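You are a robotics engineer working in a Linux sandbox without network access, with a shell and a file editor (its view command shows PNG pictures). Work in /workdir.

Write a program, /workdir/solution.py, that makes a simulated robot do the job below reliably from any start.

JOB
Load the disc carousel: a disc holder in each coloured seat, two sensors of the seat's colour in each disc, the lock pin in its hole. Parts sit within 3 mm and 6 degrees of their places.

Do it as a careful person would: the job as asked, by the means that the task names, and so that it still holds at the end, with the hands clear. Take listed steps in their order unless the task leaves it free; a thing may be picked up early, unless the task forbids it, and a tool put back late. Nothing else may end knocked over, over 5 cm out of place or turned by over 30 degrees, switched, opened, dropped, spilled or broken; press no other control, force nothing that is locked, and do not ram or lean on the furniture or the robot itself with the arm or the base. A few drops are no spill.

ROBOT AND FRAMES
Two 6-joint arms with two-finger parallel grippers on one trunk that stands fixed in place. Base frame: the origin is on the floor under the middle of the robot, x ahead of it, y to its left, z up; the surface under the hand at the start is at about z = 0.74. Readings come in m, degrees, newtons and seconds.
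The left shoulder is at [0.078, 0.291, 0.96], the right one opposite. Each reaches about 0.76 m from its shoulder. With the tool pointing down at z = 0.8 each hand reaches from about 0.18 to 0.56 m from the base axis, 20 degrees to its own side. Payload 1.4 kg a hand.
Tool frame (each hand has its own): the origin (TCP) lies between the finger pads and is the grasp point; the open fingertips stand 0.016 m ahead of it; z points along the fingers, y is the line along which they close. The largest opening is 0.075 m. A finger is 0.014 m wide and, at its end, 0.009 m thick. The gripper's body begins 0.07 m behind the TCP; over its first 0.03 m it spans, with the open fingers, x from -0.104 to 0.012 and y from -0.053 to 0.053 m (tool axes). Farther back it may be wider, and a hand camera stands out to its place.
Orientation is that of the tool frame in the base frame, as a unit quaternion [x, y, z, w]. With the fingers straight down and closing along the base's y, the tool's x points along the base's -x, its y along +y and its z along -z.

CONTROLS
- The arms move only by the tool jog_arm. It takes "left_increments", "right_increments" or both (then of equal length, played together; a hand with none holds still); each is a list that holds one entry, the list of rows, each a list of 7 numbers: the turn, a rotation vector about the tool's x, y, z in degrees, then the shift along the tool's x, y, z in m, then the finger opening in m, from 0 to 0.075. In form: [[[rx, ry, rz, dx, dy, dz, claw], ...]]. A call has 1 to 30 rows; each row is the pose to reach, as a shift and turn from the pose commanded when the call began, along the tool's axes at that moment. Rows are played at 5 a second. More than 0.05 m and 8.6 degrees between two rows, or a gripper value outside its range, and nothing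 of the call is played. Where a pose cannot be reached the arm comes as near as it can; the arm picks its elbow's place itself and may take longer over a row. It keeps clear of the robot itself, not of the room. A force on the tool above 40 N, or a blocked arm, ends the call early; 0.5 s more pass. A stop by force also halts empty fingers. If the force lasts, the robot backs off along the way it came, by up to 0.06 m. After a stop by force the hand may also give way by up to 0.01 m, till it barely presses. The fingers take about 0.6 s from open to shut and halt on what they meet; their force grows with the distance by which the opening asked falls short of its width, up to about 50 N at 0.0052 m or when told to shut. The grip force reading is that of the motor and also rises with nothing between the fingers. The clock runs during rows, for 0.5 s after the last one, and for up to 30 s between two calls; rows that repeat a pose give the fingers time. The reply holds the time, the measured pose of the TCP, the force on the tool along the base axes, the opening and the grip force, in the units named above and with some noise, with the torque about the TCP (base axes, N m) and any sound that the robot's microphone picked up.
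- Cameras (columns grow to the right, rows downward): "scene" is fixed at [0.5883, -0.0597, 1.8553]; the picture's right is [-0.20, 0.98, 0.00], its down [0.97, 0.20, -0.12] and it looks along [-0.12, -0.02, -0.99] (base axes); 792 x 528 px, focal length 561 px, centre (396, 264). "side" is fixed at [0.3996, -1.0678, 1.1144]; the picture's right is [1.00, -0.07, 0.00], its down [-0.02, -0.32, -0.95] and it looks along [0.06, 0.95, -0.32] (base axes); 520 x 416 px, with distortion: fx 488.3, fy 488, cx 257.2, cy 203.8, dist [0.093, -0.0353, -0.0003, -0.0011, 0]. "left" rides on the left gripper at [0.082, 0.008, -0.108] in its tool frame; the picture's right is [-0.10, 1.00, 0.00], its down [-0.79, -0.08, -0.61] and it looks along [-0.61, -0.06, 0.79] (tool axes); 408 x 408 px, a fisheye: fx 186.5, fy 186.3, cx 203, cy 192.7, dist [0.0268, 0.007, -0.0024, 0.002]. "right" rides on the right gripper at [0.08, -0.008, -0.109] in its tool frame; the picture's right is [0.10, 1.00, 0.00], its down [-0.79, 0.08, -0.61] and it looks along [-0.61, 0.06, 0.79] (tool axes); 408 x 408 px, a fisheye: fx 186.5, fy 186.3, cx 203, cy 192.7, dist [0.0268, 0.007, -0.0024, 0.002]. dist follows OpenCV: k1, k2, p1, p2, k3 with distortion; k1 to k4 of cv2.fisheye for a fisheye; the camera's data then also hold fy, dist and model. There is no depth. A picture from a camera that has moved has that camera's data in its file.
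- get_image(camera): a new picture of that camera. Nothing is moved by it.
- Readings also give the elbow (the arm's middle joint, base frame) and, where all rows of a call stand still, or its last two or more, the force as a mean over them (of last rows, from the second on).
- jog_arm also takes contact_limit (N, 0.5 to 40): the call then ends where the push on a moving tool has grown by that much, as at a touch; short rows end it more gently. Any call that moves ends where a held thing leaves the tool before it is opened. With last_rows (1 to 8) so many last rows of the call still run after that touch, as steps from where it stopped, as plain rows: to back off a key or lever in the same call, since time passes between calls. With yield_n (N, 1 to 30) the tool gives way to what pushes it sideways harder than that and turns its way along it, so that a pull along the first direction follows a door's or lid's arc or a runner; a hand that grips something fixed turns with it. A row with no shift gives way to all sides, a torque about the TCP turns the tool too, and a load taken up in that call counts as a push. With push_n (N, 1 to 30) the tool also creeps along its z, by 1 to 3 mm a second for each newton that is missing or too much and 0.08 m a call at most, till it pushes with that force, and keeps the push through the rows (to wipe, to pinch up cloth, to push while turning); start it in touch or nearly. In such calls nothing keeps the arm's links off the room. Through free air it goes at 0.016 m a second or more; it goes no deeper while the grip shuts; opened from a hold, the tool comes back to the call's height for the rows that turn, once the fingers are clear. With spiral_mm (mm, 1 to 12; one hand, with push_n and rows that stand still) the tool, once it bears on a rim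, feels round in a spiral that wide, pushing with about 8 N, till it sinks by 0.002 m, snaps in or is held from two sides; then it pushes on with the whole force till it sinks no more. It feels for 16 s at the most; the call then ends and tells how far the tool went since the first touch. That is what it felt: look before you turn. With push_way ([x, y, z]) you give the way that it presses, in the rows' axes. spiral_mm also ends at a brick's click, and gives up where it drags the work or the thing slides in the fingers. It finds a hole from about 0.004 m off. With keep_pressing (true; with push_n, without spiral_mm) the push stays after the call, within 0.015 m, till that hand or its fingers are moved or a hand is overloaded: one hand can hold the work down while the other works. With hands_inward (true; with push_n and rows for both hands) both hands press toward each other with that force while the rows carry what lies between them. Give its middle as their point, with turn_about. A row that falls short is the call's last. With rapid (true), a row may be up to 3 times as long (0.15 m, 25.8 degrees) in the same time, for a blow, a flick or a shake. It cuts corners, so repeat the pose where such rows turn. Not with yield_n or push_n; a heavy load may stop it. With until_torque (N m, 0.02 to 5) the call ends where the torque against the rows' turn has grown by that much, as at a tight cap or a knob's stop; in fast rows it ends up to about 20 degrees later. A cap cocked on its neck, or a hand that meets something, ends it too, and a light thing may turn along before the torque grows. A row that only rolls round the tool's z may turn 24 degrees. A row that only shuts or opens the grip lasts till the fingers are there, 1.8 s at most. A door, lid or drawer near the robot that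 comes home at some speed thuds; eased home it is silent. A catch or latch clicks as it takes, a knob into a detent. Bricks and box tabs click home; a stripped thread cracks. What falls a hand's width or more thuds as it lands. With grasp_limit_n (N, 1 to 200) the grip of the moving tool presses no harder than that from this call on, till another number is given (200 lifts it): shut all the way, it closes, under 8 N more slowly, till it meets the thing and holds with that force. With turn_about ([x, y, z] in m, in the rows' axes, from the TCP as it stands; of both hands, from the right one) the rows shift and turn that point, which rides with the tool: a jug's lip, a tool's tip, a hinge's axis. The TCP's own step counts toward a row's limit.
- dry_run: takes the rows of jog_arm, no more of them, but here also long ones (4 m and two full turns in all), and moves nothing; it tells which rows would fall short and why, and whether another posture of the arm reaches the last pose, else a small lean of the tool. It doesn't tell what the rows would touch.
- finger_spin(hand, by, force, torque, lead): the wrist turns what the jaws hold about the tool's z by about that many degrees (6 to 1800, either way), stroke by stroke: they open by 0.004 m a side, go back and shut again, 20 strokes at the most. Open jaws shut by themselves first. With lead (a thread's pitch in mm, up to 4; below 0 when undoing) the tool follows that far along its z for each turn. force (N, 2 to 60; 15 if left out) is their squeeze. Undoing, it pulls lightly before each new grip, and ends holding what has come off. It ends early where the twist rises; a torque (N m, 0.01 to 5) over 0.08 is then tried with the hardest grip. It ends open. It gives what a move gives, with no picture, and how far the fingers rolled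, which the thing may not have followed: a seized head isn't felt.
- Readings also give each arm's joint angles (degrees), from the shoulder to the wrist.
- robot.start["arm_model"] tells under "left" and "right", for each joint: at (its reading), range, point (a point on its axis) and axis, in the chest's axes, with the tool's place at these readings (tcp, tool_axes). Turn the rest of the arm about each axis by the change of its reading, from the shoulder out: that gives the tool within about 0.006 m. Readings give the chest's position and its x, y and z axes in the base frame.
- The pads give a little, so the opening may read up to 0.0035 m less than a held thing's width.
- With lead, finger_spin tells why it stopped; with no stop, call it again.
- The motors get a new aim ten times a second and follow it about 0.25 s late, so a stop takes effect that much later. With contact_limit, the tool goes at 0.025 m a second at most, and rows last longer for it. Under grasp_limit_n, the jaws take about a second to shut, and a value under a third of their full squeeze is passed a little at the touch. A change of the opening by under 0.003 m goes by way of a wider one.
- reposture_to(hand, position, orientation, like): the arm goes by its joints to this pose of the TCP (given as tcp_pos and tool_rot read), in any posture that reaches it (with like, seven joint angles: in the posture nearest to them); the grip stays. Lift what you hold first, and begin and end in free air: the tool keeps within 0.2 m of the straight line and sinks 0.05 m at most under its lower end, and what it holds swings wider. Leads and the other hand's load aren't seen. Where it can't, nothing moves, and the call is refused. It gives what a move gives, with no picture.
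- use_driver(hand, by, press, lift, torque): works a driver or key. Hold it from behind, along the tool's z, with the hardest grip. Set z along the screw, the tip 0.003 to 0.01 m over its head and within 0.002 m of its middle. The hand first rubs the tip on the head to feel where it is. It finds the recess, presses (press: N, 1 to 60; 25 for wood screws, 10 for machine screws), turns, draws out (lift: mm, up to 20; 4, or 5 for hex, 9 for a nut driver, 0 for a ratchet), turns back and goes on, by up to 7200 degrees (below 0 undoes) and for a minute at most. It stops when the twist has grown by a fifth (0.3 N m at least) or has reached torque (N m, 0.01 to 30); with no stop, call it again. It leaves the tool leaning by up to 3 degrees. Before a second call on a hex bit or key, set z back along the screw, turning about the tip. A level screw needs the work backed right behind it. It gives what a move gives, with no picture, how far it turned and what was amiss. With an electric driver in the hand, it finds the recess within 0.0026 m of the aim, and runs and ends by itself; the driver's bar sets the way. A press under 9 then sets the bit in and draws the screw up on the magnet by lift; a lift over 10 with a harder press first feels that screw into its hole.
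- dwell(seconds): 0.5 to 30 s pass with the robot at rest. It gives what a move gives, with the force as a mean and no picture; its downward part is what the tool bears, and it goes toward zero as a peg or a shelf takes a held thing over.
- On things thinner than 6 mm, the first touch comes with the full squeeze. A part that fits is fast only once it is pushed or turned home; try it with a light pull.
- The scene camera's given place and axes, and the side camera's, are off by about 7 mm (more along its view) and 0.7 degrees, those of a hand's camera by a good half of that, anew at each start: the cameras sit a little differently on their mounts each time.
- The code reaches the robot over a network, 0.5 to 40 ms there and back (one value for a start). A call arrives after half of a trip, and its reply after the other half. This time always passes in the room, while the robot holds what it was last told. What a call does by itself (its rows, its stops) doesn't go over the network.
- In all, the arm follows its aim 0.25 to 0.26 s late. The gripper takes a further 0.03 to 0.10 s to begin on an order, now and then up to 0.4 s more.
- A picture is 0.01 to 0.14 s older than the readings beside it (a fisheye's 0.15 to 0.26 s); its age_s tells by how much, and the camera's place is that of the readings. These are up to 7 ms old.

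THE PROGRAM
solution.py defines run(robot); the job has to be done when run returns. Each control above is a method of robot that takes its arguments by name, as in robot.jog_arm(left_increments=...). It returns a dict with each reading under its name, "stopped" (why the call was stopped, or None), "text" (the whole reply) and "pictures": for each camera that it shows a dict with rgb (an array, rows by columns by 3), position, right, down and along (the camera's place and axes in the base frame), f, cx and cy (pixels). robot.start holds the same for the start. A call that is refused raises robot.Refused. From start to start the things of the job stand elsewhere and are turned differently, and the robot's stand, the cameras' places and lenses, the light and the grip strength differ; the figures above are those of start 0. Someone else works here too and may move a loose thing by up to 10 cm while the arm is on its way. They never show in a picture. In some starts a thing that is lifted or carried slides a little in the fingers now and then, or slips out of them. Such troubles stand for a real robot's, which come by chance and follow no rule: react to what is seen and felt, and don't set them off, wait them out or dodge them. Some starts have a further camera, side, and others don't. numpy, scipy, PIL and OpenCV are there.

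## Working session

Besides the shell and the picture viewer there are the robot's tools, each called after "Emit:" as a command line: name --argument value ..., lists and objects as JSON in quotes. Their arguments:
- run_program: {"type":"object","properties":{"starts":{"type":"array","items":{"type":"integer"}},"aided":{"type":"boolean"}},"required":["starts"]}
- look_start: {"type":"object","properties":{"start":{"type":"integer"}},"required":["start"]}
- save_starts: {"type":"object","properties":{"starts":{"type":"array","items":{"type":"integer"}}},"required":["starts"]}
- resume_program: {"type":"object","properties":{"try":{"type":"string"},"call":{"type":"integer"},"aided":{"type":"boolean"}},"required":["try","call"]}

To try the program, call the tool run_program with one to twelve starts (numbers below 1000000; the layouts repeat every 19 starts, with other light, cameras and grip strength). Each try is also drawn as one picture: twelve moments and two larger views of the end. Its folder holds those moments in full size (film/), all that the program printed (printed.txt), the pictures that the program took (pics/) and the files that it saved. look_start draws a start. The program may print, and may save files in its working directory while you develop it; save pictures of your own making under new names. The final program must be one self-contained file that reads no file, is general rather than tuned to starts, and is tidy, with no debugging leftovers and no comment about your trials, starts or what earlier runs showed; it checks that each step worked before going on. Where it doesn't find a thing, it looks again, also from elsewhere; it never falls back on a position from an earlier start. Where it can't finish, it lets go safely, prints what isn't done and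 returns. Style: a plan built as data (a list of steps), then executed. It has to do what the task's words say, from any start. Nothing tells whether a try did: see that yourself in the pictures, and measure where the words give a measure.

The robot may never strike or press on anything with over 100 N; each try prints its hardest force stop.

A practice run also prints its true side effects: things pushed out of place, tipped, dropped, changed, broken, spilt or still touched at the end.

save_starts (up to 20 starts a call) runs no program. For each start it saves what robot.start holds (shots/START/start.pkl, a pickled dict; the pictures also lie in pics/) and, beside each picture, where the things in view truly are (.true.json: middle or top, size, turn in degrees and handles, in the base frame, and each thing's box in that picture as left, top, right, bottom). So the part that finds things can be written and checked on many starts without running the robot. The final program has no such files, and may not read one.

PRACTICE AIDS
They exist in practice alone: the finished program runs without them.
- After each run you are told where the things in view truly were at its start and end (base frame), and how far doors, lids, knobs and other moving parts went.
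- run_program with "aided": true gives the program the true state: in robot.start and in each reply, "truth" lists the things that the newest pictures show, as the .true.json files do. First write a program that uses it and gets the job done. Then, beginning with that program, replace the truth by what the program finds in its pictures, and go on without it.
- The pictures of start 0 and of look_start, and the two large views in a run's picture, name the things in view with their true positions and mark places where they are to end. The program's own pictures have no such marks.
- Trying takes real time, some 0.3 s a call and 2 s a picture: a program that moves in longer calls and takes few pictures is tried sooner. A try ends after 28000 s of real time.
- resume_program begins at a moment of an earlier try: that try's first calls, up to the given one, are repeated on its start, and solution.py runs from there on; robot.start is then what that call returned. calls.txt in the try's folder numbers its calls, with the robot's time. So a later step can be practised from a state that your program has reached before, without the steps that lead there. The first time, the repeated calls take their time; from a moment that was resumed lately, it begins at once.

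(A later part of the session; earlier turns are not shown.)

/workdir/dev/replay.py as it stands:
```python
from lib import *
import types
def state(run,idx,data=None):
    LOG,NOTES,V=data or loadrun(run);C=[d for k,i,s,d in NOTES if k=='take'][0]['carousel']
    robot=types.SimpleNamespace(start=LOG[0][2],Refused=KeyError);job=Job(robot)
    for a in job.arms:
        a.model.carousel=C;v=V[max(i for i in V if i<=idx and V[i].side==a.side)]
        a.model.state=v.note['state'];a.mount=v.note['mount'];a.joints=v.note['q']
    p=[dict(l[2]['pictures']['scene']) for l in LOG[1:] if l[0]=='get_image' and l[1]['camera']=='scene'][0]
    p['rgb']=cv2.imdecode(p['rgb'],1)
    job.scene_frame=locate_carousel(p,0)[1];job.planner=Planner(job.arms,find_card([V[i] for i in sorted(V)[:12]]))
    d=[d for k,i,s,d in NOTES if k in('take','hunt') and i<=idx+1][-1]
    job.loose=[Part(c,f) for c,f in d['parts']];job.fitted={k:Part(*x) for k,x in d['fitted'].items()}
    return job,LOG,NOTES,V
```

```bash
cd /workdir && cat src/p4_plan.py
```

```text
# ---------------------------------------------------------------- choosing grasps and ways

HEADINGS = np.arange(24) * 15 * DEG
TILTS = np.array([-40, -32, -24, -16, -8, 0, 8, 16, 22, 28, 33, 37, 41, 45, 50]) * DEG
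HOVER, SPARE, DETOUR, ROUGH_COST, DRAG_COST = 35 * MM, 7 * MM, 2.0, 2.0, 7.0
STEEP = -np.cos(56 * DEG)
SEATED_TOP = PLATE_TOP + DISC_HEIGHT
# So many tool frames are checked at a time, to spare memory.
BATCH = 300

# The tool's frame in the part's, the part's width there, how far the fingers may shut, and how little it is liked.
Grasp = namedtuple("Grasp", "frame width shut cost square")
# How far the fingers may be rolled and turned on a sensor, which they square up as they shut.
Skew = namedtuple("Skew", "turn widening cost")
SKEWS = [Skew(pose(turn(Z, yaw * DEG) @ turn(Y, roll * DEG)), (abs(roll) / 8 + abs(yaw) / 4) * MM,
              3 * bool(roll or yaw) + (abs(roll) + abs(yaw)) / 12)
         for yaw in (0, -16, 16) for roll in (0, -12, 12, -24, 24)]
# One carry: who takes which part, how, and to which frame; the last one ends in the part's place.
Leg = namedtuple("Leg", "arm part grasp skew goal last cost")


def pad_at(height, tilt):
    """Where the pads are when the tips of tilted fingers are as low as for upright pads at some height."""
    tip, edge = FINGER_ROOM[0, 0] - PAD[2], FINGER_ROOM[0, 1]
    return (height - tip + tip * np.cos(tilt) + edge * abs(np.sin(tilt))) * Z


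def square_holds(kind, heading, tilt):
    """Where the pads may take a standing part squarely from a heading: point, width there, and cost."""
    across, (thin, wide), centre = abs(np.sin(heading)), 2 * kind.head.half, pad_at(kind.grip_height, tilt)
    if kind is PIN_KIND:
        return [(centre + up * MM * Z, wide, up / 5) for up in (0, 5)]
    if kind is DISC_KIND:
        short = wide / 2 - DISC.flat if across > 0.999 else 0
        return [(centre - short / 2 * X + up * MM * Z, wide - short, up) for up in (0, 3) if short or across < 0.72]
    if across > 0.999:
        return [(centre + MM * (along * Y + up * Z), thin, (abs(along) + up) / 6)
                for along in (-7, 0, 7) for up in (0, 7)]
    return [(centre + 6 * MM * Z, wide, 1.0)] if across < 0.001 else []


def rough_holds(kind, heading, tilt):
    """Holds askew or off the middle, which only do for carrying a hemmed-in part to a free spot."""
    (ahead, aside, _), holds = turn(Z, heading).T, []
    alongs, ups = ((-9, 0, 9), (0, 3)) if kind is DISC_KIND else ((-5, 0, 5), (-4, 7 * (kind is SENSOR_KIND)))
    for up in ups:
        span = (kind.bulk if up < 0 else kind.head).points @ aside[:2]
        centre = pad_at(kind.grip_height + up * MM, tilt) + (span.max() + span.min()) / 2 * aside
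        centre -= 6 * MM * np.sin(tilt) * ahead * (kind is DISC_KIND)
        holds += [(centre + along * MM * ahead, np.round(np.ptp(span), 3), ROUGH_COST + 2 * (along / alongs[-1]) ** 2)
                  for along in alongs]
    return holds


def standing_grasps(holds, headings):
    square = holds is square_holds
    return {kind: [Grasp(pose(axes, point - axes @ PAD), width, width if square else min(width, *2 * kind.head.half),
                         cost + (tilt / (28 * DEG)) ** 2, square)
                   for heading in headings for tilt, axes in zip(TILTS, pointing(heading, TILTS))
                   for point, width, cost in holds(kind, heading, tilt)] for kind in KINDS}


def stray_grasps(kind):
    """Grasps from all round for a part that doesn't stand, those from above its head first."""
    tilts, grasps = np.arange(36) * 10 * DEG, []
    for heading in HEADINGS[::6 if kind is SENSOR_KIND else 3]:
        across = turn(Z, heading) @ Y
        span = kind.head.points @ across[:2]
        centre = head_of(kind) + 2 * MM * Z + (span.max() + span.min()) / 2 * across
        grasps += [(axes, centre, np.round(np.ptp(span), 3), 0) for axes in pointing(heading, tilts)]
    for side in (-90 * DEG, 90 * DEG):
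        grasps += [(axes, kind.height / 2 * Z, kind.height, 1) for axes in turn(X, side) @ pointing(0, tilts)]
    grasps = [Grasp(pose(axes, centre - axes @ (PAD + back * MM * Z)), width, width, cost + (back / 8) ** 2, True)
              for axes, centre, width, cost in grasps for back in (0, 4, 8, 12)]
    return sorted(grasps, key=lambda grasp: grasp.frame[2, 2])


GRASPS, ROUGH_GRASPS = standing_grasps(square_holds, HEADINGS), standing_grasps(rough_holds, np.arange(48) * 7.5 * DEG)
STRAY_GRASPS = {kind: stray_grasps(kind) for kind in KINDS}


def touches(part):
    """Ways to set a corner of the shut fingertips on top of a part, best into a slot."""
    top, tips = np.r_[part.solid.mean(0)[:2], part.top], finger_points(FINGER_ROOM[:1], 0).reshape(-1, 3)
    outline = (part.solid - top) * (1, 1, 0)
    farthest = np.unique((turn(Z, HEADINGS[::3]) @ X @ outline.T).argmax(1))
    points = [(top, 2)] + [(top + 0.68 * corner, 3) for corner in outline[farthest]]
    if part.kind is DISC_KIND and part.upright:
        points += [(moved(part.frame @ slot, np.array([[0, along * MM, SLOT_DEPTH - 2 * MM]]))[0], abs(along) / 10)
                   for slot in SLOTS.values() for along in (-6, 0, 6)]
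    return [Grasp(inverse(part.frame) @ pose(axes, point - axes @ tips[(tips @ axes[2]).argmin()]),
                  0.0, 0.0, cost + (tilt / (28 * DEG)) ** 2, False)
            for tilt in np.array([-32, -24, -16, 16, 28, 40]) * DEG for roll in (-15 * DEG, 15 * DEG)
            for axes in pointing(HEADINGS, tilt) @ turn(X, roll) for point, cost in points]


def skewed(grasp, skew):
    """A grasp as it is before the fingers shut."""
    pad = pose(position=moved(grasp.frame, PAD[None])[0])
    allowed = grasp.width < 15 * MM or not skew.cost
    return Grasp(pad @ skew.turn @ inverse(pad) @ grasp.frame, grasp.width + skew.widening, grasp.shut,
                 grasp.cost + skew.cost if allowed else np.inf, grasp.square)


def twins(kind, frame):
    """The frames in which a part looks the same as in the given one."""
    yaws = {DISC_KIND: HEADINGS[:1], SENSOR_KIND: HEADINGS[::12], PIN_KIND: HEADINGS}[kind]
    return frame @ pose(turn(Z, yaws))


def nearest_twin(kind, frame, other):
    frames = twins(kind, frame)
    return frames[(frames[:, :3, :3] * other[:3, :3]).sum((1, 2)).argmax()]


def narrowness(gaps):
    """The cost of the hand's gaps from things."""
    return np.where(gaps > -2 * MM, shortfall(gaps, 12 * MM, 7 * MM) + shortfall(gaps, 5 * MM, 1.8 * MM), np.inf)


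def frames_of(grasps):
    return np.array([grasp.frame for grasp in grasps])


def attitudes_for(part):
    """How a part may be set down on its way: standing if it stands, and else on one of its sides."""
    sides = HEADINGS[::3 if part.kind is DISC_KIND else 6]
    return [np.eye(3)] if part.upright else turn(Y, 90 * DEG) @ turn(Z, sides)


def poor_sight(part, eyes):
    """The cost of seeing a part at a flat angle, or only past the carousel's edge."""
    rays = unit(eyes - part.head)
    passing = part.head + rays / np.maximum(rays[:, 2:], 0.05) * max(SEATED_TOP - part.head[2], 0)
    return shortfall(rays[:, 2], 0.6, 0.3) + 1.5 * (PLATE.gap(passing) < 0) * (part.head[2] < PLATE_TOP)


class Planner:
    """Chooses arm, grasp and way for a part, clear of everything else."""

    def __init__(self, arms, card):
        self.arms, self.card, self.failures = arms, card, []

    def gaps(self, arm, tools, shut, opening, parts):
        """How far the hand stays from table and card, from things, and from the trunk, at some tool frames."""
        opening, obstacles = min(opening, WIDEST), STATION + [part.obstacle for part in parts]
        points = moved(tools, hand_points(opening, arm.mount))
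        return np.array([np.minimum(points[..., 2] + 6 * MM, card_gaps(self.card, points)).min(1),
                         np.minimum(least_gaps(points, obstacles), finger_gaps(tools, shut, opening, obstacles)),
                         arm.chain.trunk_gaps(arm.reach(tools)[0]) - 5 * MM])

    def clearance(self, arm, tool, opening, parts):
        return self.gaps(arm, tool[None], opening, opening, parts).min()

    def costs(self, arm, frames, grasps, parts, exactness=1.0):
        """For each frame of a part and each grasp: the cost of the arm being there.

        A nearly straight arm is unsteady, which matters the more, the more exact it has to be.
        """
        tools = frames[:, None] @ frames_of(grasps)
        joints, margins = arm.reach(tools)
        margins = np.minimum(margins, arm.reach(lifted(tools, exactness * 12 * MM))[1])
        strokes = np.array([(grasp.shut, grasp.width) for grasp in grasps])
        costs = (shortfall(margins, 10 * DEG, 7 * DEG) + shortfall(joints[..., 2], 42 * DEG, 8 * DEG)
                 + exactness * shortfall(joints[..., 2], 58 * DEG, 30 * DEG))
        costs[(margins < 2 * DEG) | (tools[..., 2, 2] > STEEP)] = np.inf
        for failed in [tool for other, tool in self.failures if other is arm]:
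            near = np.linalg.norm((tools - failed)[..., :2, 3], axis=-1) < 30 * MM
            costs += 5 * near * np.exp(-np.linalg.norm((tools - failed)[..., :3, :3], axis=(-2, -1)) / 0.5)
        sight = np.linspace(arm.mount[:3, 3], PAD, 14)[:9]
        screens = [Obstacle(TRUNK, arm.base, TRUNK_TOP - TABLE_HEIGHT), *FURNITURE]
        for shut, width in np.unique(strokes, axis=0):
            places = np.argwhere(np.isfinite(costs) & (strokes == (shut, width)).all(1))
            for first in range(0, len(places), BATCH):
                chosen = tuple(places[first:first + BATCH].T)
                gaps = self.gaps(arm, tools[chosen], shut, width + SPARE, parts)
                blindness = shortfall(least_gaps(moved(tools[chosen], sight), screens), 14 * MM, 7 * MM)
                costs[chosen] += narrowness(gaps).sum(0) + np.minimum(blindness, 10)
        return costs

    def take_costs(self, part, grasps, others):
        """For each arm and grasp: the cost of picking a part up."""
        tools = part.frame @ frames_of(grasps)
        costs = np.array([self.costs(arm, part.frame[None], grasps, others)[0]
                          + poor_sight(part, (tools @ arm.mount)[:, :3, 3]) for arm in self.arms])
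        return costs + [grasp.cost for grasp in grasps]

    def takes(self, part, others):
        """Grasps for a part, the square ones first; for each arm and grasp the least cost, and the skew for that."""
        grasps, rough = (GRASPS if part.upright else STRAY_GRASPS)[part.kind], ROUGH_GRASPS[part.kind]
        costs = [self.take_costs(part, grasps, others)]
        if part.kind is SENSOR_KIND and part.upright and costs[0].min() > SKEWS[1].cost:
            costs += [self.take_costs(part, [skewed(grasp, skew) for grasp in grasps], others) for skew in SKEWS[1:]]
        costs, skews = np.min(costs, 0), np.argmin(costs, 0)
        if part.upright and costs.min() > ROUGH_COST + DETOUR:
            grasps, costs = grasps + rough, np.c_[costs, self.take_costs(part, rough, others)]
        return grasps, costs, np.pad(skews, ((0, 0), (0, len(grasps) - skews.shape[1])))

    def room(self, points, obstacles):
        """How far points of the table are from some obstacles, from the card and from the near edge."""
        gaps = [section.gap(moved(inverse(frame), points)) for section, frame, _ in obstacles]
        return np.min([*gaps, card_gaps(self.card, points * (1, 1, 0)), points[:, 0] - NEAR_EDGE], 0)

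    def spots(self, arms, kind, attitude, others):
        """Frames at free places on the table, by place and yaw, in which a part may be set down."""
        grid = box_points((-120, -300, 0), (240, 300, 0), (25, 41, 1))
        gaps = self.room(grid, STATION + [other.obstacle for other in others])
        gaps -= (kind.bulk if attitude[2, 2] > 0.5 else kind.fallen).half.max()
        stretch = np.array([np.linalg.norm((grid - arm.shoulder)[:, :2], axis=1) for arm in arms])
        merit = np.minimum(gaps, 45 * MM) * 3 - np.maximum(np.abs(stretch - 0.36).max(0), 0.06)
        merit[gaps < 10 * MM] = -np.inf
        spots = []
        while len(spots) < 6 and np.isfinite(merit.max()):
            spots.append(grid[merit.argmax()])
            merit[np.linalg.norm(grid - spots[-1], axis=1) < 40 * MM] = -np.inf
        return pose(turn(Z, HEADINGS), np.reshape(spots, (-1, 1, 3))) @ resting(kind, attitude)

    def parkings(self, leg, parts):
        """Frames in which a held part may be set down again, the best first, and last where it was."""
        spots = np.concatenate([self.spots([leg.arm], leg.part.kind, attitude, parts)
                                for attitude in attitudes_for(leg.part)])
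        costs = np.array([self.costs(leg.arm, frames, [leg.grasp], parts)[:, 0] for frames in spots])
        best = [spots[k, costs[k].argmin()] for k in np.argsort(costs.min(1))[:3] if costs[k].min() < np.inf]
        return best + [leg.part.frame]

    def legs(self, part, goal, parts, detour=DETOUR, later=()):
        """Ways to carry a part on: to its goal, or else to a spot from which that is easier.

        For a part that doesn't stand, the goal is to stand on the table.
        The later parts will be on the carousel by the time a part is fetched from its spot.
        """
        kind, others = part.kind, [other for other in parts if other is not part]
        grasps, takes, skews = self.takes(part, others)
        finals = [grasp for grasp in grasps if grasp.square and grasp.frame[2, 2] < STEEP]
        goals = [twins(kind, goal) if part.upright else np.concatenate(self.spots([arm], kind, np.eye(3), others)[:3])
                 for arm in self.arms]
        puts = np.array([self.costs(arm, frames, finals, others, 3.0 if part.upright else 1.0)
                         for arm, frames in zip(self.arms, goals)])
        direct = takes[:, None, :len(finals)] + puts
        a, g, k = np.unravel_index(direct.argmin(), direct.shape)
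        legs = [Leg(self.arms[a], part, grasps[k], SKEWS[skews[a, k]], goals[a][g], part.upright, direct.min())]
        onward = puts.min(1) + [grasp.cost for grasp in finals]
        bounds = takes.min(1)[:, None] + onward.min(1) + detour
        for (a, b), attitude in product(sorted(np.ndindex(2, 2), key=lambda pair: bounds[pair]), attitudes_for(part)):
            if bounds[a, b] >= min(leg.cost for leg in legs):
                break
            tools = resting(kind, attitude) @ frames_of(grasps)
            lowest = moved(tools, hand_points(SPARE, self.arms[a].mount))[..., 2].min(1)
            low = np.where(tools[:, 2, 2] < STEEP, narrowness(lowest + 6 * MM), np.inf)
            firsts, seconds = np.argsort(takes[a] + low)[:16], np.argsort(onward[b] + low[:len(finals)])[:16]
            for frames in self.spots([self.arms[a], self.arms[b]], kind, attitude, others):
                down = self.costs(self.arms[a], frames, [grasps[k] for k in firsts], others)
                up = self.costs(self.arms[b], frames, [grasps[k] for k in seconds], others + list(later))
                total = takes[a, firsts] + down + (up + onward[b, seconds]).min(1)[:, None] + detour
                y, k = np.unravel_index(total.argmin(), total.shape)
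                legs.append(Leg(self.arms[a], part, grasps[firsts[k]], SKEWS[skews[a, firsts[k]]],
                                frames[y], False, total.min()))
        return [leg for leg in legs if np.isfinite(leg.cost)]

    def drags(self, part, parts, detour):
        """Ways to draw a part over the table, also from under the plate, to where it is easier to take."""
        others, grasps, legs = [other for other in parts if other is not part], touches(part), []
        starts, size = self.take_costs(part, grasps, others), part.obstacle.section.half.max()
        tall, obstacles = part.top > PLATE_BOTTOM, met_by(part.top, STATION + [other.obstacle for other in others])
        for heading, length in product(HEADINGS, (50 * MM, 85 * MM)):
            path = pose(position=np.linspace(0, length, 6)[:, None] * (turn(Z, heading) @ X))
            gaps = self.room((path @ part.obstacle.frame)[:, :3, 3], obstacles) - size
            if gaps.min() > min(gaps[0] - MM, 5 * MM) and gaps[-1] > 10 * MM:
                end = Part(part.colour, path[-1] @ part.frame)
                onward = self.takes(Part(part.colour, path[-2] @ part.frame), others)[1].min()
                after = onward + detour + DRAG_COST * (1 + 3 * tall)
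                for arm, costs in zip(self.arms, starts):
                    best = np.argsort(costs)[:24]
                    way = self.costs(arm, path @ part.frame, [grasps[k] for k in best], others)
                    costs = costs[best] + way.max(0) - np.minimum(way[0], 99) + after + 10 * length
                    legs.append(Leg(arm, part, grasps[best[costs.argmin()]], SKEWS[0], end.frame, False, costs.min()))
        return [leg for leg in legs if np.isfinite(leg.cost)]
```

```bash
cd /workdir && sed -n 1,330p src/p5_job.py
```

```text
# ---------------------------------------------------------------- the job

@dataclass(eq=False)
class Step:
    """Fits one part: at a frame on the carousel, or on the part of an earlier step, so deep."""
    name: str
    colour: str
    holder: str
    frame: np.ndarray
    depth: float


DISC_STEPS = [Step(f"disc holder in the {seat} seat", "black", None, frame, SEAT_DEPTH)
              for seat, frame in SEATS.items()]
SENSOR_STEPS = [Step(f"{seat} sensor in the {slot} slot", seat, f"disc holder in the {seat} seat", frame, SLOT_DEPTH)
                for seat in ("green", "blue", "purple", "red", "yellow") for slot, frame in SLOTS.items()]
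PIN_STEP = Step("lock pin in its hole", "orange", None, LOCK, LOCK_DEPTH)
STEPS = [*DISC_STEPS, *SENSOR_STEPS, PIN_STEP]

# The plan: a method of Job and its arguments. A stage ends with an inspection of the carousel.
PLAN = [("find_carousel",),
        ("scan",),
        ("survey",),
        ("make_room",),
        ("stage", DISC_STEPS),
        ("stage", DISC_STEPS + SENSOR_STEPS),
        ("stage", STEPS)]

# Where a hand looks for the carousel from: ahead of the robot, over the table.
OVERLOOK = np.array([0.3, 0.0, 0.22])
# Places to look from: x, y towards the arm's own side, z; turn to that side, tilt; opening.
SURVEY = [((-0.10, 0.08, 0.21), 0, 0, 75), ((-0.09, -0.04, 0.17), 65, 5, 75), ((0.0, 0.0, 0.17), 0, 30, 45),
          ((0.0, 0.10, 0.17), -70, 5, 15), ((0.10, 0.22, 0.17), -85, 15, 75), ((-0.08, 0.36, 0.21), 0, 0, 75)]
TABLE_AREA = np.array([(-0.26, -0.62), (0.32, 0.62)])
PLATE_AREA = np.array([(-0.16, -0.16), (0.16, 0.16)])
TOUR = box_points((-120, -480, 0), (140, 480, 0), (2, 5, 1))

# Leeways of a pose: aside, in height, in angle.
ROUGH, CLOSE, FINE = (1.5 * MM, 2.5 * MM, 1.2 * DEG), (MM, 1.5 * MM, 1.2 * DEG), (0.5 * MM, 1.5 * MM, 1.2 * DEG)
POISE, SHAKE = 3.5 * MM, 3 * MM
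# At the most: tries at a hole, carries for a step, rounds of a stage, tours of the table.
TRIES, LEGS, ROUNDS, TOURS = 8, 12, 2, 2


def nominal(step):
    """The part of a step, at its place on the carousel."""
    holder = [nominal(other).frame for other in STEPS if other.name == step.holder]
    return Part(step.colour, holder[0] @ step.frame if holder else step.frame)


def resting_spread(view, part, aside, up, yaw):
    """The spread of a resting part, less what only its seeming size could tell."""
    sizes = np.array([aside, aside, up])
    blind = unit((part.head - view.frame[:3, 3]) / sizes)
    spread = np.diag([*sizes, 0, 0, 0 if part.kind is PIN_KIND and part.upright else yaw])
    spread[:3, :3] -= np.outer(sizes * blind, blind)
    return np.kron(np.eye(2), part.frame[:3, :3].T) @ spread


def held_spread(held, eye):
    """The spread of a part between the fingers. Only a disc is large enough to show its distance."""
    spread = np.zeros((6, 6))
    if held.kind is DISC_KIND:
        spread = np.diag([2 * MM, MM, 2 * MM, 0.3 * DEG, 2 * DEG, 2 * DEG])
    else:
        spread[:3, 0] = 2 * MM * unit(np.cross(Y, held.head - eye))
    return np.kron(np.eye(2), held.frame[:3, :3].T) @ spread


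def rise(view, disc):
    """How much higher than thought a disc on the carousel is, by its size in a close view."""
    _, fit = fit_part([(view, view.hidden)], disc.colour, disc.frame, [2 * MM] * 3 + [0, 0, DEG], (4, 3, 2, 1.5), True)
    return fit.steps[2]


def squared(frame, grasp, kind):
    """A part's frame in the tool's once the fingers have shut on it: centred and square between them."""
    pad = pose(position=PAD)
    offset = steps_of(inverse(pad) @ frame @ grasp.frame @ pad)
    return pad @ nudge(offset * (1, 0, 1, 0, 1, kind is DISC_KIND)) @ inverse(grasp.frame @ pad)


def swung(frame, width):
    """The frame of a sensor that was taken askew: unless held by its corners, it has swung flat or end on."""
    frames = frame @ pose(turn(Z, np.arange(-90, 90) * DEG))
    return frames[np.abs(frames[:, 1, int(width > 15 * MM)]).argmax()] if width < 24.3 * MM else frame


class Search:
    """Where a held part has to seem to be when it truly is at its hole, after the tries that missed."""

    def __init__(self, doubt):
        draws = np.random.default_rng(0).standard_t(4, (3000, 4))
        self.places = 0.45 * MM * draws[:, :3] + draws[:, 3:] * doubt
        self.odds = np.ones(len(draws))

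    def chances(self, aims):
        """The chance that a try at each aim goes in, for each of the places."""
        apart = np.linalg.norm((self.places - aims[..., None, :])[..., :2], axis=-1)
        return 0.9 / (1 + (apart / (1.1 * MM)) ** 6)

    def aim(self):
        best = self.places[(self.chances(self.places[:600]) @ self.odds).argmax()]
        return np.average(self.places, 0, self.chances(best) * self.odds)

    def missed(self, aim):
        """A try came to rest on the rim at this place."""
        level = np.exp(-((aim[2] + 0.3 * MM - self.places[:, 2]) / MM) ** 2)
        self.odds = self.odds * (1 - self.chances(aim)) * (0.03 + level)


class Job:
    def __init__(self, robot):
        self.robot, self.loose, self.fitted, self.surveyed = robot, [], {}, []
        self.tours, self.carries = TOURS, Counter()
        self.arms = [Arm(robot, side) for side in ("left", "right")]
        self.planner = self.scene_frame = None

    @property
    def parts(self):
        return self.loose + list(self.fitted.values())

    def others(self, part):
        return [other for other in self.parts if other is not part]

    def missing(self):
        known = Counter(part.colour for part in self.parts)
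        return [colour for colour, sort in SORTS.items() if known[colour] < sort.count]

    def place_of(self, step):
        return self.fitted[step.holder].frame @ step.frame if step.holder else step.frame

    def park(self, but=None):
        for arm in self.arms:
            if arm is not but:
                arm.park()

    def attempt(self, action, *arguments):
        """Do something that may go wrong; tells whether it worked."""
        try:
            action(*arguments)
        except (Trouble, self.robot.Refused, ValueError, cv2.error) as trouble:
            print(trouble)
            return False
        return True

    # ---- looking

    def picture(self, camera):
        return self.robot.get_image(camera=camera)["pictures"][camera]

    def look(self, arm):
        return arm.look(self.fitted.values())

    def looks_at(self, place, beyond=0.0):
        """Views of a place from above, from three sides. From beyond it, the fingers hide less of its surroundings."""
        arm = min(self.arms, key=lambda arm: np.linalg.norm((arm.shoulder - place)[:2]))
        ahead = unit((place - arm.shoulder) * (1, 1, 0))
        self.park(but=arm)
        for side in (0, 1, -1):
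            for back in (0, 0.04, 0.08, 0.12):
                position = place * (1, 1, 0) + (beyond - back) * ahead + 0.07 * side * np.cross(ahead, Z) + 0.165 * Z
                tool = arm.station(position, 45 * DEG * side)
                if self.planner.clearance(arm, tool, WIDEST, self.parts) > 5 * MM:
                    arm.travel(tool)
                    yield self.look(arm)
                    break

    def overlook(self, arm):
        """Look for the carousel with an arm's camera from over the table, or else with the scene camera."""
        self.park(but=arm)
        if arm:
            arm.travel(arm.station(OVERLOOK))
            carousel, _ = locate_carousel(self.picture(arm.side), 4 * DEG)
        else:
            carousel, self.scene_frame = locate_carousel(self.picture("scene"), 0.0)
        for each in self.arms:
            each.model.carousel = carousel

    def calibrate(self, arm):
        """Calibrate an arm afresh, on the seats and on its own fingers, and note the parts that it sees meanwhile."""
        self.park(but=arm)
        arm.model, arm.trim = Calibration(arm.chain, arm.model.mount, arm.model.carousel), np.eye(4)
        views, widths = [], []
        for (x, y, z), turned, tilt, opening in SURVEY:
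            arm.opening = opening * MM
            arm.travel(arm.station(np.array([x, y * arm.outward, z]), turned * arm.outward * DEG, tilt * DEG))
            views.append(self.look(arm))
            widths.append(arm.width)
        if sum(view.located for view in views) < 4:
            raise Trouble(f"the {arm.side} camera doesn't show the seats")
        arm.find_fingers(views, widths)
        arm.park()
        self.surveyed += views
        for view in views:
            self.take_stock(view, view.frame[:2, 3], 0.25)

    def carousel_cover(self, view):
        return view.cover([PLATE.prism(PLATE_BOTTOM, RING_TOP), *(part.solid for part in self.fitted.values())])

    def lookalikes(self, view, colour):
        """A mask of the seats and the floor, as far as they might pass for parts of a colour."""
        rings = [solid for seat in SEATS if similar(colour, seat) for solid in ring_solids(seat)]
        hub = [HUB.prism(PLATE_TOP, RING_TOP)] * (colour == "black")
        return view.cover(rings + hub + FLOOR_TILES * similar(colour, "yellow"))

    def take_stock(self, view, centre, half):
        """Bring the standing parts up to date with what a view shows of a square of the table."""
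        low, high = np.clip([np.subtract(centre, half), np.add(centre, half)], *TABLE_AREA)
        fallen = [part for part in self.loose if not (part.upright and part.on_table)]
        hidden = view.hidden | self.carousel_cover(view) | view.cover([part.solid for part in fallen])
        table = table_colour(view, hidden)
        self.loose = [part for part in self.loose
                      if np.abs(part.frame[:2, 3] - centre).max() > half or not vanished(view, hidden, table, part)]
        found = [part for colour in SORTS
                 for part in find_parts(view, hidden | self.lookalikes(view, colour), table, colour, low, high)]
        for new in sorted(found, key=lambda part: -part.match):
            if new.match < 0.55:
                break
            old = min(filter(new.may_be, self.loose), key=new.distance, default=None)
            if old is None:
                self.loose.append(new)
            elif old not in fallen and old.view is not view and new.merit > 0.8 * old.merit:
                old.frame = nearest_twin(new.kind, new.frame, old.frame)
                old.colour, old.error, old.match, old.view = new.colour, new.error, new.match, view

    def filled(self, view, place):
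        """Whether a view shows a disc's dark top over a seat; an empty seat has much the same outline."""
        hidden = view.hidden | view.cover([part.solid for part in self.parts if part.kind is not DISC_KIND])
        top = moved(place, DISC.prism(DISC_HEIGHT, DISC_HEIGHT) * (0.8, 0.8, 1))
        colours, seen = view.sample(view.project(top)[None], hidden)
        dark = likeness(colours, table_colour(view, view.hidden | self.carousel_cover(view)), "black")
        return dark[seen].sum() > 0.6 * seen.sum()

    def recognise(self, views, step):
        """Enter the part of a step if some views together show it in its place: as fitted, unless it sits askew."""
        place, small = self.place_of(step), [part.solid for part in self.parts if part.kind is not DISC_KIND]
        if step in DISC_STEPS and not any(self.filled(view, place) for view in views):
            return False
        sights = [(view, view.hidden | view.cover(small)) for view in views]
        frame, fit = fit_part(sights, step.colour, place, [2 * MM] * 3 + [3 * DEG] * 3, (5, 3, 2, 1.5), True)
        turned = fit.steps[3:5] if step is PIN_STEP else fit.steps[3:]
        if fit.share > 0.6 and np.linalg.norm(fit.steps[:3]) < 2.2 * MM and np.linalg.norm(turned) < 4 * DEG:
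            self.fitted[step.name] = Part(step.colour, levelled(frame, place))
        elif fit.share > 0.85 and fit.matched > 80:
            self.loose.append(Part(step.colour, frame))
        else:
            return False
        return True

    def strays(self, views, place, half, colour):
        """What views of a square show of unknown parts of a colour, low on the table or high on the plate."""
        known = [part.solid for part in self.parts if colour == "black" or part.kind is not DISC_KIND]
        obstacles = STATION + [part.obstacle for part in self.parts]
        for heights, area in (((3 * MM, PLATE_TOP), TABLE_AREA), ((PLATE_TOP, 0.1), PLATE_AREA)):
            (low, high), sights = np.clip([place[:2] - half, place[:2] + half], *area), []
            if len(views) < 2 or (high - low).min() < 0.02:
                continue
            for view in views:
                carousel = self.carousel_cover(view)
                hidden = view.hidden | view.cover(known) | self.lookalikes(view, colour)
                hidden |= carousel * (area is TABLE_AREA)
                sights.append((view, hidden, table_colour(view, view.hidden | carousel)))
            for head in find_blobs(sights, colour, low, high, heights):
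                if card_gaps(self.planner.card, head[None] * (1, 1, 0)) > 0:
                    yield examine_stray(sights, colour, head, obstacles)

    def hunt(self, place, colours, step=None):
        """Look for parts of some colours round a place, unless a step is done after all; look twice where in doubt."""
        def best(*arguments):
            return max(self.strays(*arguments), key=lambda part: part.match, default=Part(colour, np.eye(4)))

        views = list(self.looks_at(place, 0.04))
        if step and views and self.recognise(views, step):
            return
        for colour in colours:
            part = best(views, place, 0.2, colour)
            if 0.2 < part.match < 0.8:
                part = best(views + list(self.looks_at(part.head)), part.head, 0.04, colour)
            if part.match > 0.38:
                self.loose.append(part)

    def seek(self):
        """Look for missing parts with the scene camera, and then all over the table."""
        if self.missing():
            self.scan()
        if self.missing() and self.tours:
            for place in sorted(TOUR, key=np.linalg.norm):
                self.attempt(self.hunt, place, self.missing())
                if not self.missing():
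                    return
            self.tours -= 1

    def refit(self, view, part, spread, hidden, seated=False, reaches=(5, 3, 2, 1.5)):
        """Fit a part's frame anew to a view."""
        frame, fit = fit_part([(view, hidden)], part.colour, part.frame, spread, reaches, seated)
        if fit.matched >= 8:
            part.frame = frame
        return fit

    def confirm(self, view, part, aside, yaw, extra=(), least=0):
        """Fit a resting part to a view, past whatever stands before it; tells whether the view agrees."""
        eye = view.frame[:3, 3]
        nearer = [other for other in self.others(part) if other.head[2] > part.head[2] - 15 * MM
                  and np.linalg.norm(other.head - eye) < np.linalg.norm(part.head - eye)]
        hidden = view.hidden | view.cover([other.solid for other in [*nearer, *extra]])
        on_plate = part.head[2] > PLATE_TOP
        if not on_plate:
            hidden |= self.carousel_cover(view)
        up = aside / 1000 if on_plate else (0.7 if view.located else 1.5) * MM
        fit = self.refit(view, part, resting_spread(view, part, aside, up, yaw), hidden, on_plate)
        return fit.matched >= max(0.45 * fit.seen - 6, least)

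    def sits(self, view, part, place, leeway=3.5 * DEG):
        """Whether a view shows a part in its place on the carousel, turned by less than a leeway."""
        seen = self.confirm(view, part, 2 * MM, 3 * DEG, least=8)
        seen = seen and (part.kind is not DISC_KIND or self.filled(view, place))
        offset = steps_of(inverse(place) @ nearest_twin(part.kind, part.frame, place))
        return seen and np.linalg.norm(offset[:3]) < 2.8 * MM and (abs(offset[5]) < leeway or part.kind is PIN_KIND)

    def shows(self, view, step):
        """Whether a view shows the part of a step in its place."""
        part = self.fitted[step.name]
        frame, sits = part.frame, self.sits(view, part, self.place_of(step), 5 * DEG)
        part.frame = frame
        return sits

    def inspect(self):
        """Strike off the fitted parts that no view shows in their places any more."""
        doubted = [step for step in STEPS if step.name in self.fitted]
```

```bash
cd /workdir && sed -n 330,800p src/p5_job.py
```

```text
        doubted = [step for step in STEPS if step.name in self.fitted]
        for step in doubted:
            for view in self.looks_at(nominal(step).head) if step in doubted else ():
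                doubted = [other for other in doubted if not self.shows(view, other)]
                if step not in doubted:
                    break
        for step in STEPS:
            if step in doubted or step.holder not in (None, *self.fitted):
                self.fitted.pop(step.name, None)
        if doubted:
            raise Trouble("no longer in place: " + "; ".join(step.name for step in doubted))

    def sight(self, arm, holder=None):
        """Look, and fit the held part and the disc that it goes into; tells whether the part was found."""
        view = self.look(arm)
        if not arm.holding:
            raise Trouble("the part has slipped out of the fingers")
        part, slid = [Part(arm.held.colour, arm.tool @ arm.held.frame) for _ in range(2)]
        hidden = view.hidden if part.kind is DISC_KIND else view.border
        spread = held_spread(arm.held, arm.mount[:3, 3])
        fit = self.refit(view, part, spread, hidden)
        if fit.share < 0.7:
            wider = self.refit(view, slid, 2 * spread, hidden, reaches=(14, 10, 7, 5, 3, 2, 1.5))
            if wider.share > max(fit.share + 0.15, 0.55):
                part, fit = slid, wider
        arm.held.frame = inverse(arm.tool) @ part.frame
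        if holder and not self.confirm(view, holder, 0.4 * MM, DEG, [part]):
            raise Trouble("the disc holder isn't in its seat")
        return fit.share > (0.35 if part.kind is DISC_KIND else 0.15)

    # ---- handling

    def opening(self, arm, tool, width, others):
        """The opening that leaves as much room outside the fingers as inside."""
        spares = np.array([5, 7, 10, 13, 16]) * MM
        gaps = [self.planner.clearance(arm, tool, width + spare, others) for spare in spares]
        return min(width + spares[np.minimum(spares / 2, gaps).argmax()], WIDEST)

    def verify(self, view, part):
        """Fit a loose part to a view, or strike it off."""
        if not (part in self.loose and self.confirm(view, part, 2.5 * MM, 4 * DEG)):
            self.loose = [other for other in self.loose if other is not part]
            raise Trouble("the part isn't where it was")

    def approach(self, arm, part, grasp):
        """Bring the fingers just over a part, after a look at it and at what stands near it."""
        def cost():
            return self.planner.costs(arm, part.frame[None], [grasp], self.others(part)).item()

        colour, planned = part.colour, cost()
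        arm.opening = self.opening(arm, part.frame @ grasp.frame, grasp.width, self.others(part)) * bool(grasp.width)
        arm.travel(arm.within_reach(backed(part.frame @ grasp.frame, HOVER + 15 * MM), 20 * MM))
        view = self.look(arm)
        self.take_stock(view, part.frame[:2, 3], 0.14)
        self.verify(view, part)
        if part.colour != colour or cost() > 1.3 * planned + 2:
            raise Trouble("the part stands otherwise than planned")
        above = max(part.top - moved(part.frame @ grasp.frame, PAD[None])[0, 2], 0) + 13 * MM
        arm.line(arm.within_reach(backed(part.frame @ grasp.frame, above)))
        self.verify(self.look(arm), part)
        arm.settle(arm.within_reach(backed(part.frame @ grasp.frame, above)), ROUGH)

    def take(self, leg):
        """Shut the fingers on a part."""
        arm, part, grasp = leg.arm, leg.part, skewed(leg.grasp, leg.skew)
        self.approach(arm, part, grasp)
        arm.line(part.frame @ grasp.frame, 5 * MM)
        arm.settle(part.frame @ grasp.frame, CLOSE)
        self.verify(self.look(arm), part)
        if arm.miss(part.frame @ grasp.frame)[2] > 5 * MM:
            raise Trouble("the hand doesn't get down to the part")
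        held = inverse(arm.tool) @ part.frame
        arm.grip(0)
        self.loose.remove(part)
        if not (leg.grasp.width - 5 * MM if grasp.square else 4 * MM) < arm.width < leg.grasp.width + 2.5 * MM:
            arm.grip(grasp.width + SPARE)
            raise Trouble("the fingers missed the part")
        arm.held = Part(part.colour, squared(held, leg.grasp, part.kind))
        if part.kind is SENSOR_KIND and not grasp.square:
            arm.held.frame = swung(arm.held.frame, arm.width)

    def drag(self, leg):
        """Draw a part along with the shut fingertips pressed on it; it is left to be looked for anew."""
        arm, part, shift = leg.arm, leg.part, (leg.goal - leg.part.frame)[:3, 3]
        self.approach(arm, part, leg.grasp)
        self.loose.remove(part)
        self.planner.failures.append((arm, arm.bound_for))
        pressed = lifted(part.frame @ leg.grasp.frame, -10 * MM)
        arm.line(pressed, 4 * MM)
        shifts = np.linspace(0, shift, round(np.linalg.norm(shift) / (5 * MM)))
        arm.follow(arm.reach(pose(position=shifts) @ pressed)[0])
        arm.line(arm.within_reach(lifted(arm.tool, HOVER)))

    def lift(self, arm):
        """Raise a held part. Near the carousel it is first drawn away from the overhanging plate."""
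        start, corners = arm.tool, moved(arm.tool, arm.held.solid)
        away, gap = unit(corners.mean(0) * (1, 1, 0)), PLATE.gap(corners).min()
        for room in (12 * MM, 22 * MM):
            foot, height = start, HOVER
            if gap < room and corners[:, 2].min() < PLATE_BOTTOM / 2:
                foot, height = pose(position=5 * MM * Z + (room - gap) * away) @ start, HOVER + 15 * MM
                arm.line(foot, 4 * MM)
            top = arm.within_reach(lifted(foot, height))
            arm.line(top)
            if arm.miss(top)[2] > -19 * MM:
                return
        raise Trouble("the part is caught")

    def push(self, arm, height):
        """Press a held part down for as long as it sinks, and shake it where it stops short of its height zero."""
        shake = 0.0
        for _ in range(8):
            before = height()
            arm.press(np.clip(before + 4 * MM, 2 * MM, 9 * MM), shake)
            stuck = before - height() < 1.5 * MM
            if height() < MM or stuck and shake:
                return
            shake = SHAKE if stuck else 0.0

    def insert(self, arm, goal, depth, holder):
        """Bring a held part home in a place of some depth; the goal is in the holder's frame, if any."""
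        def tool(height, aim=np.zeros(3)):
            return pose(position=aim + height * Z) @ (holder.frame @ goal if holder else goal) @ inverse(held.frame)

        def offset():
            return arm.miss(tool(0), held.frame[:3, 3])

        def sight():
            if not self.sight(arm, holder):
                raise Trouble("the part has turned in the fingers")

        held = arm.held
        arm.travel(arm.within_reach(tool(depth + 22 * MM), 10 * MM))
        sight()
        arm.line(tool(depth + 6 * MM), 5 * MM)
        sight()
        ray = arm.tool[:3, :3] @ unit(held.head - arm.mount[:3, 3])
        search = Search(ray * (0.5 if held.kind is DISC_KIND else 1.5) * MM)
        for _ in range(TRIES):
            foot, aim = held.frame[:3, 3], search.aim()
            arm.settle(tool(depth, aim), FINE if depth > SEAT_DEPTH else CLOSE, foot, POISE)
            arm.dip((offset() - aim)[2] - depth + 3.5 * MM, foot)
            touched = offset() - depth * Z
            self.push(arm, lambda: offset()[2])
            self.sight(arm, holder)
            height = offset()[2]
            tips = moved(inverse(held.frame), finger_points(FINGER_ROOM, arm.width))[..., 2].min()
            home = min(depth - 3.5 * MM + np.clip(depth - tips, 0, 1.5 * MM), max(4.5 * MM, depth / 3))
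            if height < home + max(aim[2], 0):
                return
            if height > depth - 5 * MM:
                search.missed(np.r_[touched[:2], height - depth])
            arm.line(lifted(arm.tool, max(depth + aim[2] - height, 0) + POISE), 4 * MM)
        raise Trouble("the part doesn't go in")

    def release(self, arm, width, place):
        """Let go of a part that rests in a place, and draw back."""
        part = Part(arm.held.colour, levelled(arm.tool @ arm.held.frame, place))
        arm.grip(self.opening(arm, arm.tool, width, self.parts))
        arm.held = None
        arm.line(arm.within_reach(lifted(arm.tool, HOVER)))
        return part

    def set_down(self, leg, place):
        """Set a held part on the table. One that lies there is left to be looked for anew."""
        def tool(height):
            return lifted(place, height) @ inverse(arm.held.frame)

        arm = leg.arm
        place = levelled(place @ leg.grasp.frame @ arm.held.frame, place)
        arm.travel(arm.within_reach(tool(25 * MM), 10 * MM))
        self.sight(arm)
        arm.line(tool(8 * MM), 5 * MM)
        self.sight(arm)
        arm.settle(tool(5 * MM), ROUGH, arm.held.frame[:3, 3])
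        arm.line(tool(-3.5 * MM), 4 * MM)
        self.sight(arm)
        part = self.release(arm, leg.grasp.width, place)
        if part.upright and self.confirm(self.look(arm), part, 2 * MM, 3 * DEG):
            self.loose.append(part)

    def carry(self, leg, step):
        """Carry a part one leg on."""
        arm = leg.arm
        self.park(but=arm)
        if not leg.grasp.width:
            return self.drag(leg)
        self.take(leg)
        self.lift(arm)
        if not leg.last:
            return self.set_down(leg, leg.goal)
        holder = self.fitted.get(step.holder)
        self.insert(arm, inverse(holder.frame) @ leg.goal if holder else leg.goal, step.depth, holder)
        part = self.release(arm, leg.grasp.width, leg.goal)
        view = self.look(arm)
        if not self.sits(view, part, self.place_of(step)) or part.kind is DISC_KIND and rise(view, part) > 1.7 * MM:
            raise Trouble("the part doesn't sit in its place")
        self.fitted[step.name] = part

    def let_go(self, arm):
        """Lower a held part on whatever is under it, and open the fingers."""
        tools = lifted(arm.tool, -np.arange(0, 0.3, 2 * MM)[:, None])
        corners = moved(tools, arm.held.solid)
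        gaps = np.min([*self.planner.gaps(arm, tools, arm.width, arm.width, self.parts), corners[..., 2].min(1),
                       least_gaps(corners, STATION + [part.obstacle for part in self.parts])], 0)
        self.attempt(arm.line, tools[np.argmax(gaps < 2 * MM)], 4 * MM)
        arm.grip(arm.width + 2 * SPARE)

    def transfer(self, leg, step=None):
        """Carry a part. If that goes wrong, empty the hand safely and find out where the part is."""
        arm, count = leg.arm, len(self.parts)
        if not self.attempt(self.carry, leg, step) and (arm.holding or not arm.held):
            self.planner.failures.append((arm, arm.bound_for))
        for place in self.planner.parkings(leg, self.parts) if arm.holding else ():
            if arm.holding:
                self.attempt(self.set_down, leg, place)
        if arm.holding:
            self.attempt(self.let_go, arm)
        arm.held = None
        if len(self.parts) < count:
            self.attempt(self.hunt, arm.tool[:3, 3], [leg.part.colour], step if leg.last else None)
        self.attempt(self.seek)

    # ---- the plan's actions

    def find_carousel(self):
        """Find the carousel: with the scene camera, and failing that with either hand's."""
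        if not any(self.attempt(self.overlook, arm) for arm in (None, None, *self.arms)):
            raise Trouble("the carousel isn't in sight")

    def scan(self):
        """Take stock of the whole table with the scene camera, if that sees the carousel."""
        if self.scene_frame is not None:
            self.park()
            view = View(self.picture("scene"), self.scene_frame)
            view.hidden |= view.cover([solid for arm in self.arms for solid in arm.solids()])
            self.take_stock(view, (0, 0), 1.0)

    def survey(self):
        """Calibrate both arms on the carousel; their views also show the parts and the instruction card."""
        for arm in self.arms:
            if not any(self.attempt(self.calibrate, arm) for _ in range(3)):
                raise Trouble(f"the {arm.side} arm can't be calibrated")
        self.planner = Planner(self.arms, find_card(self.surveyed))

    def make_room(self):
        """Move parts away that the loaded carousel would shut in."""
        self.attempt(self.seek)
        loaded = [nominal(step) for step in DISC_STEPS + SENSOR_STEPS]
        for part in [part for part in self.loose if part.kind is not DISC_KIND]:
            now, then = [self.planner.takes(part, self.others(part) + more)[1].min() for more in ([], loaded)]
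            if then > now + 3 and part in self.loose:
                goal = next(nominal(step).frame for step in STEPS if step.colour == part.colour)
                legs = [leg for leg in self.planner.legs(part, goal, self.parts, -99, loaded) if not leg.last]
                if legs:
                    self.transfer(min(legs, key=lambda leg: leg.cost))

    def fit(self, step):
        """Fit one part, in as many legs as it takes; a part that fell on something goes first."""
        while step.name not in self.fitted and step.holder in (None, *self.fitted) and self.carries[step.name] < LEGS:
            self.carries[step.name] += 1
            parts = [part for part in self.loose if part.colour == step.colour]
            detour = DETOUR * self.carries[step.name]
            legs = [leg for part in parts for leg in self.planner.legs(part, self.place_of(step), self.parts, detour)]
            if min([leg.cost for leg in legs], default=np.inf) > DRAG_COST + detour + 2:
                low = [part for part in parts if part.on_table or part.top < PLATE_BOTTOM]
                legs += [leg for part in low for leg in self.planner.drags(part, self.parts, detour)]
            if not legs:
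                return
            self.transfer(min(legs, key=lambda leg: (leg.part.on_table, leg.cost)), step)

    def stage(self, steps):
        """Go through some steps until an inspection finds them all done; parts left over get a closer look."""
        for _ in range(ROUNDS):
            self.tours = max(self.tours, 1)
            for step in steps:
                self.fit(step)
            if self.attempt(self.inspect) and all(step.name in self.fitted for step in steps):
                return
            wanted = [step.colour for step in steps if step.name not in self.fitted]
            for part in [part for part in self.loose if part.colour in wanted]:
                self.loose.remove(part)
                self.attempt(self.hunt, part.head, [part.colour])
            self.attempt(self.seek)


def run(robot):
    job = Job(robot)
    for action, *arguments in PLAN:
        if not job.attempt(getattr(job, action), *arguments):
            break
    for arm in job.arms:
        job.attempt(arm.park)
    undone = [step.name for step in STEPS if step.name not in job.fitted]
    print("Not done: " + "; ".join(undone) if undone else "The carousel is loaded and locked.")
```

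```bash
cd /workdir && cat dev/up2.py; cat dev/build.sh; cat dev/ed.py; ls runs | tail -30
```

```text
from replay import *
job,LOG,NOTES,V=state('044_123',812)
vs=[V[i] for i in (847,851,855)]
for v in vs: v.located=True
p=max(job.strays(vs,np.array([-.09,-.088,.01]),0.04,'yellow'),key=lambda p:p.match)
for p in (p,Part('yellow',pickle.load(open('tmp/p123.pkl','rb')))):
    job.loose=[q for q in job.loose if q.colour!='yellow']+[p];print('on table',p.on_table,p.solid[:,2].min(),p.top)
    g=touches(p);c=job.planner.take_costs(p,g,job.others(p));print(len(g),np.isfinite(c).sum(1),c.min(1))
    goal=job.place_of(SENSOR_STEPS[-1])
    for l in job.planner.legs(p,goal,job.parts): print('leg',l.arm.side,l.cost)
    for l in job.planner.drags(p,job.parts,2): print('drag',l.arm.side,round(l.cost,1),((l.goal-p.frame)[:2,3]*1000).round())
#!/bin/sh
cd /workdir
python3 - "$@" <<'P'
import sys,glob
files=sorted(glob.glob('src/p[0-9]*.py'))+sys.argv[1:]
open('solution.py','w').write('\n\n\n'.join(open(f).read().strip('\n') for f in files)+'\n')
P
python3 -m py_compile solution.py && rm -rf __pycache__
def sub(f,a,b,n=1):
    f='/workdir/'+(f if '/' in f else [x for x in __import__('glob').glob('src/'+f+'*.py',root_dir='/workdir')][0])
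    s=open(f).read();assert s.count(a)>=1,('missing',a);assert n!=1 or s.count(a)==1,('many',a);open(f,'w').write(s.replace(a,b))
def between(f,a,b,new):
    f='/workdir/'+(f if '/' in f else [x for x in __import__('glob').glob('src/'+f+'*.py',root_dir='/workdir')][0])
    s=open(f).read();i=s.index(a);j=s.index(b,i) if b else len(s);open(f,'w').write(s[:i]+new+s[j:])
043_start113
043_start114
043_start115
043_start116
043_start117
043_start118
043_start119
043_start120
043_start121
043_start122
044_start123
044_start125
044_start126
044_start149
045_start124
045_start127
045_start128
045_start129
045_start131
045_start132
045_start133
045_start134
045_start135
045_start136
045_start137
045_start138
046_start123
047_start123
048_start123
049_start123
```

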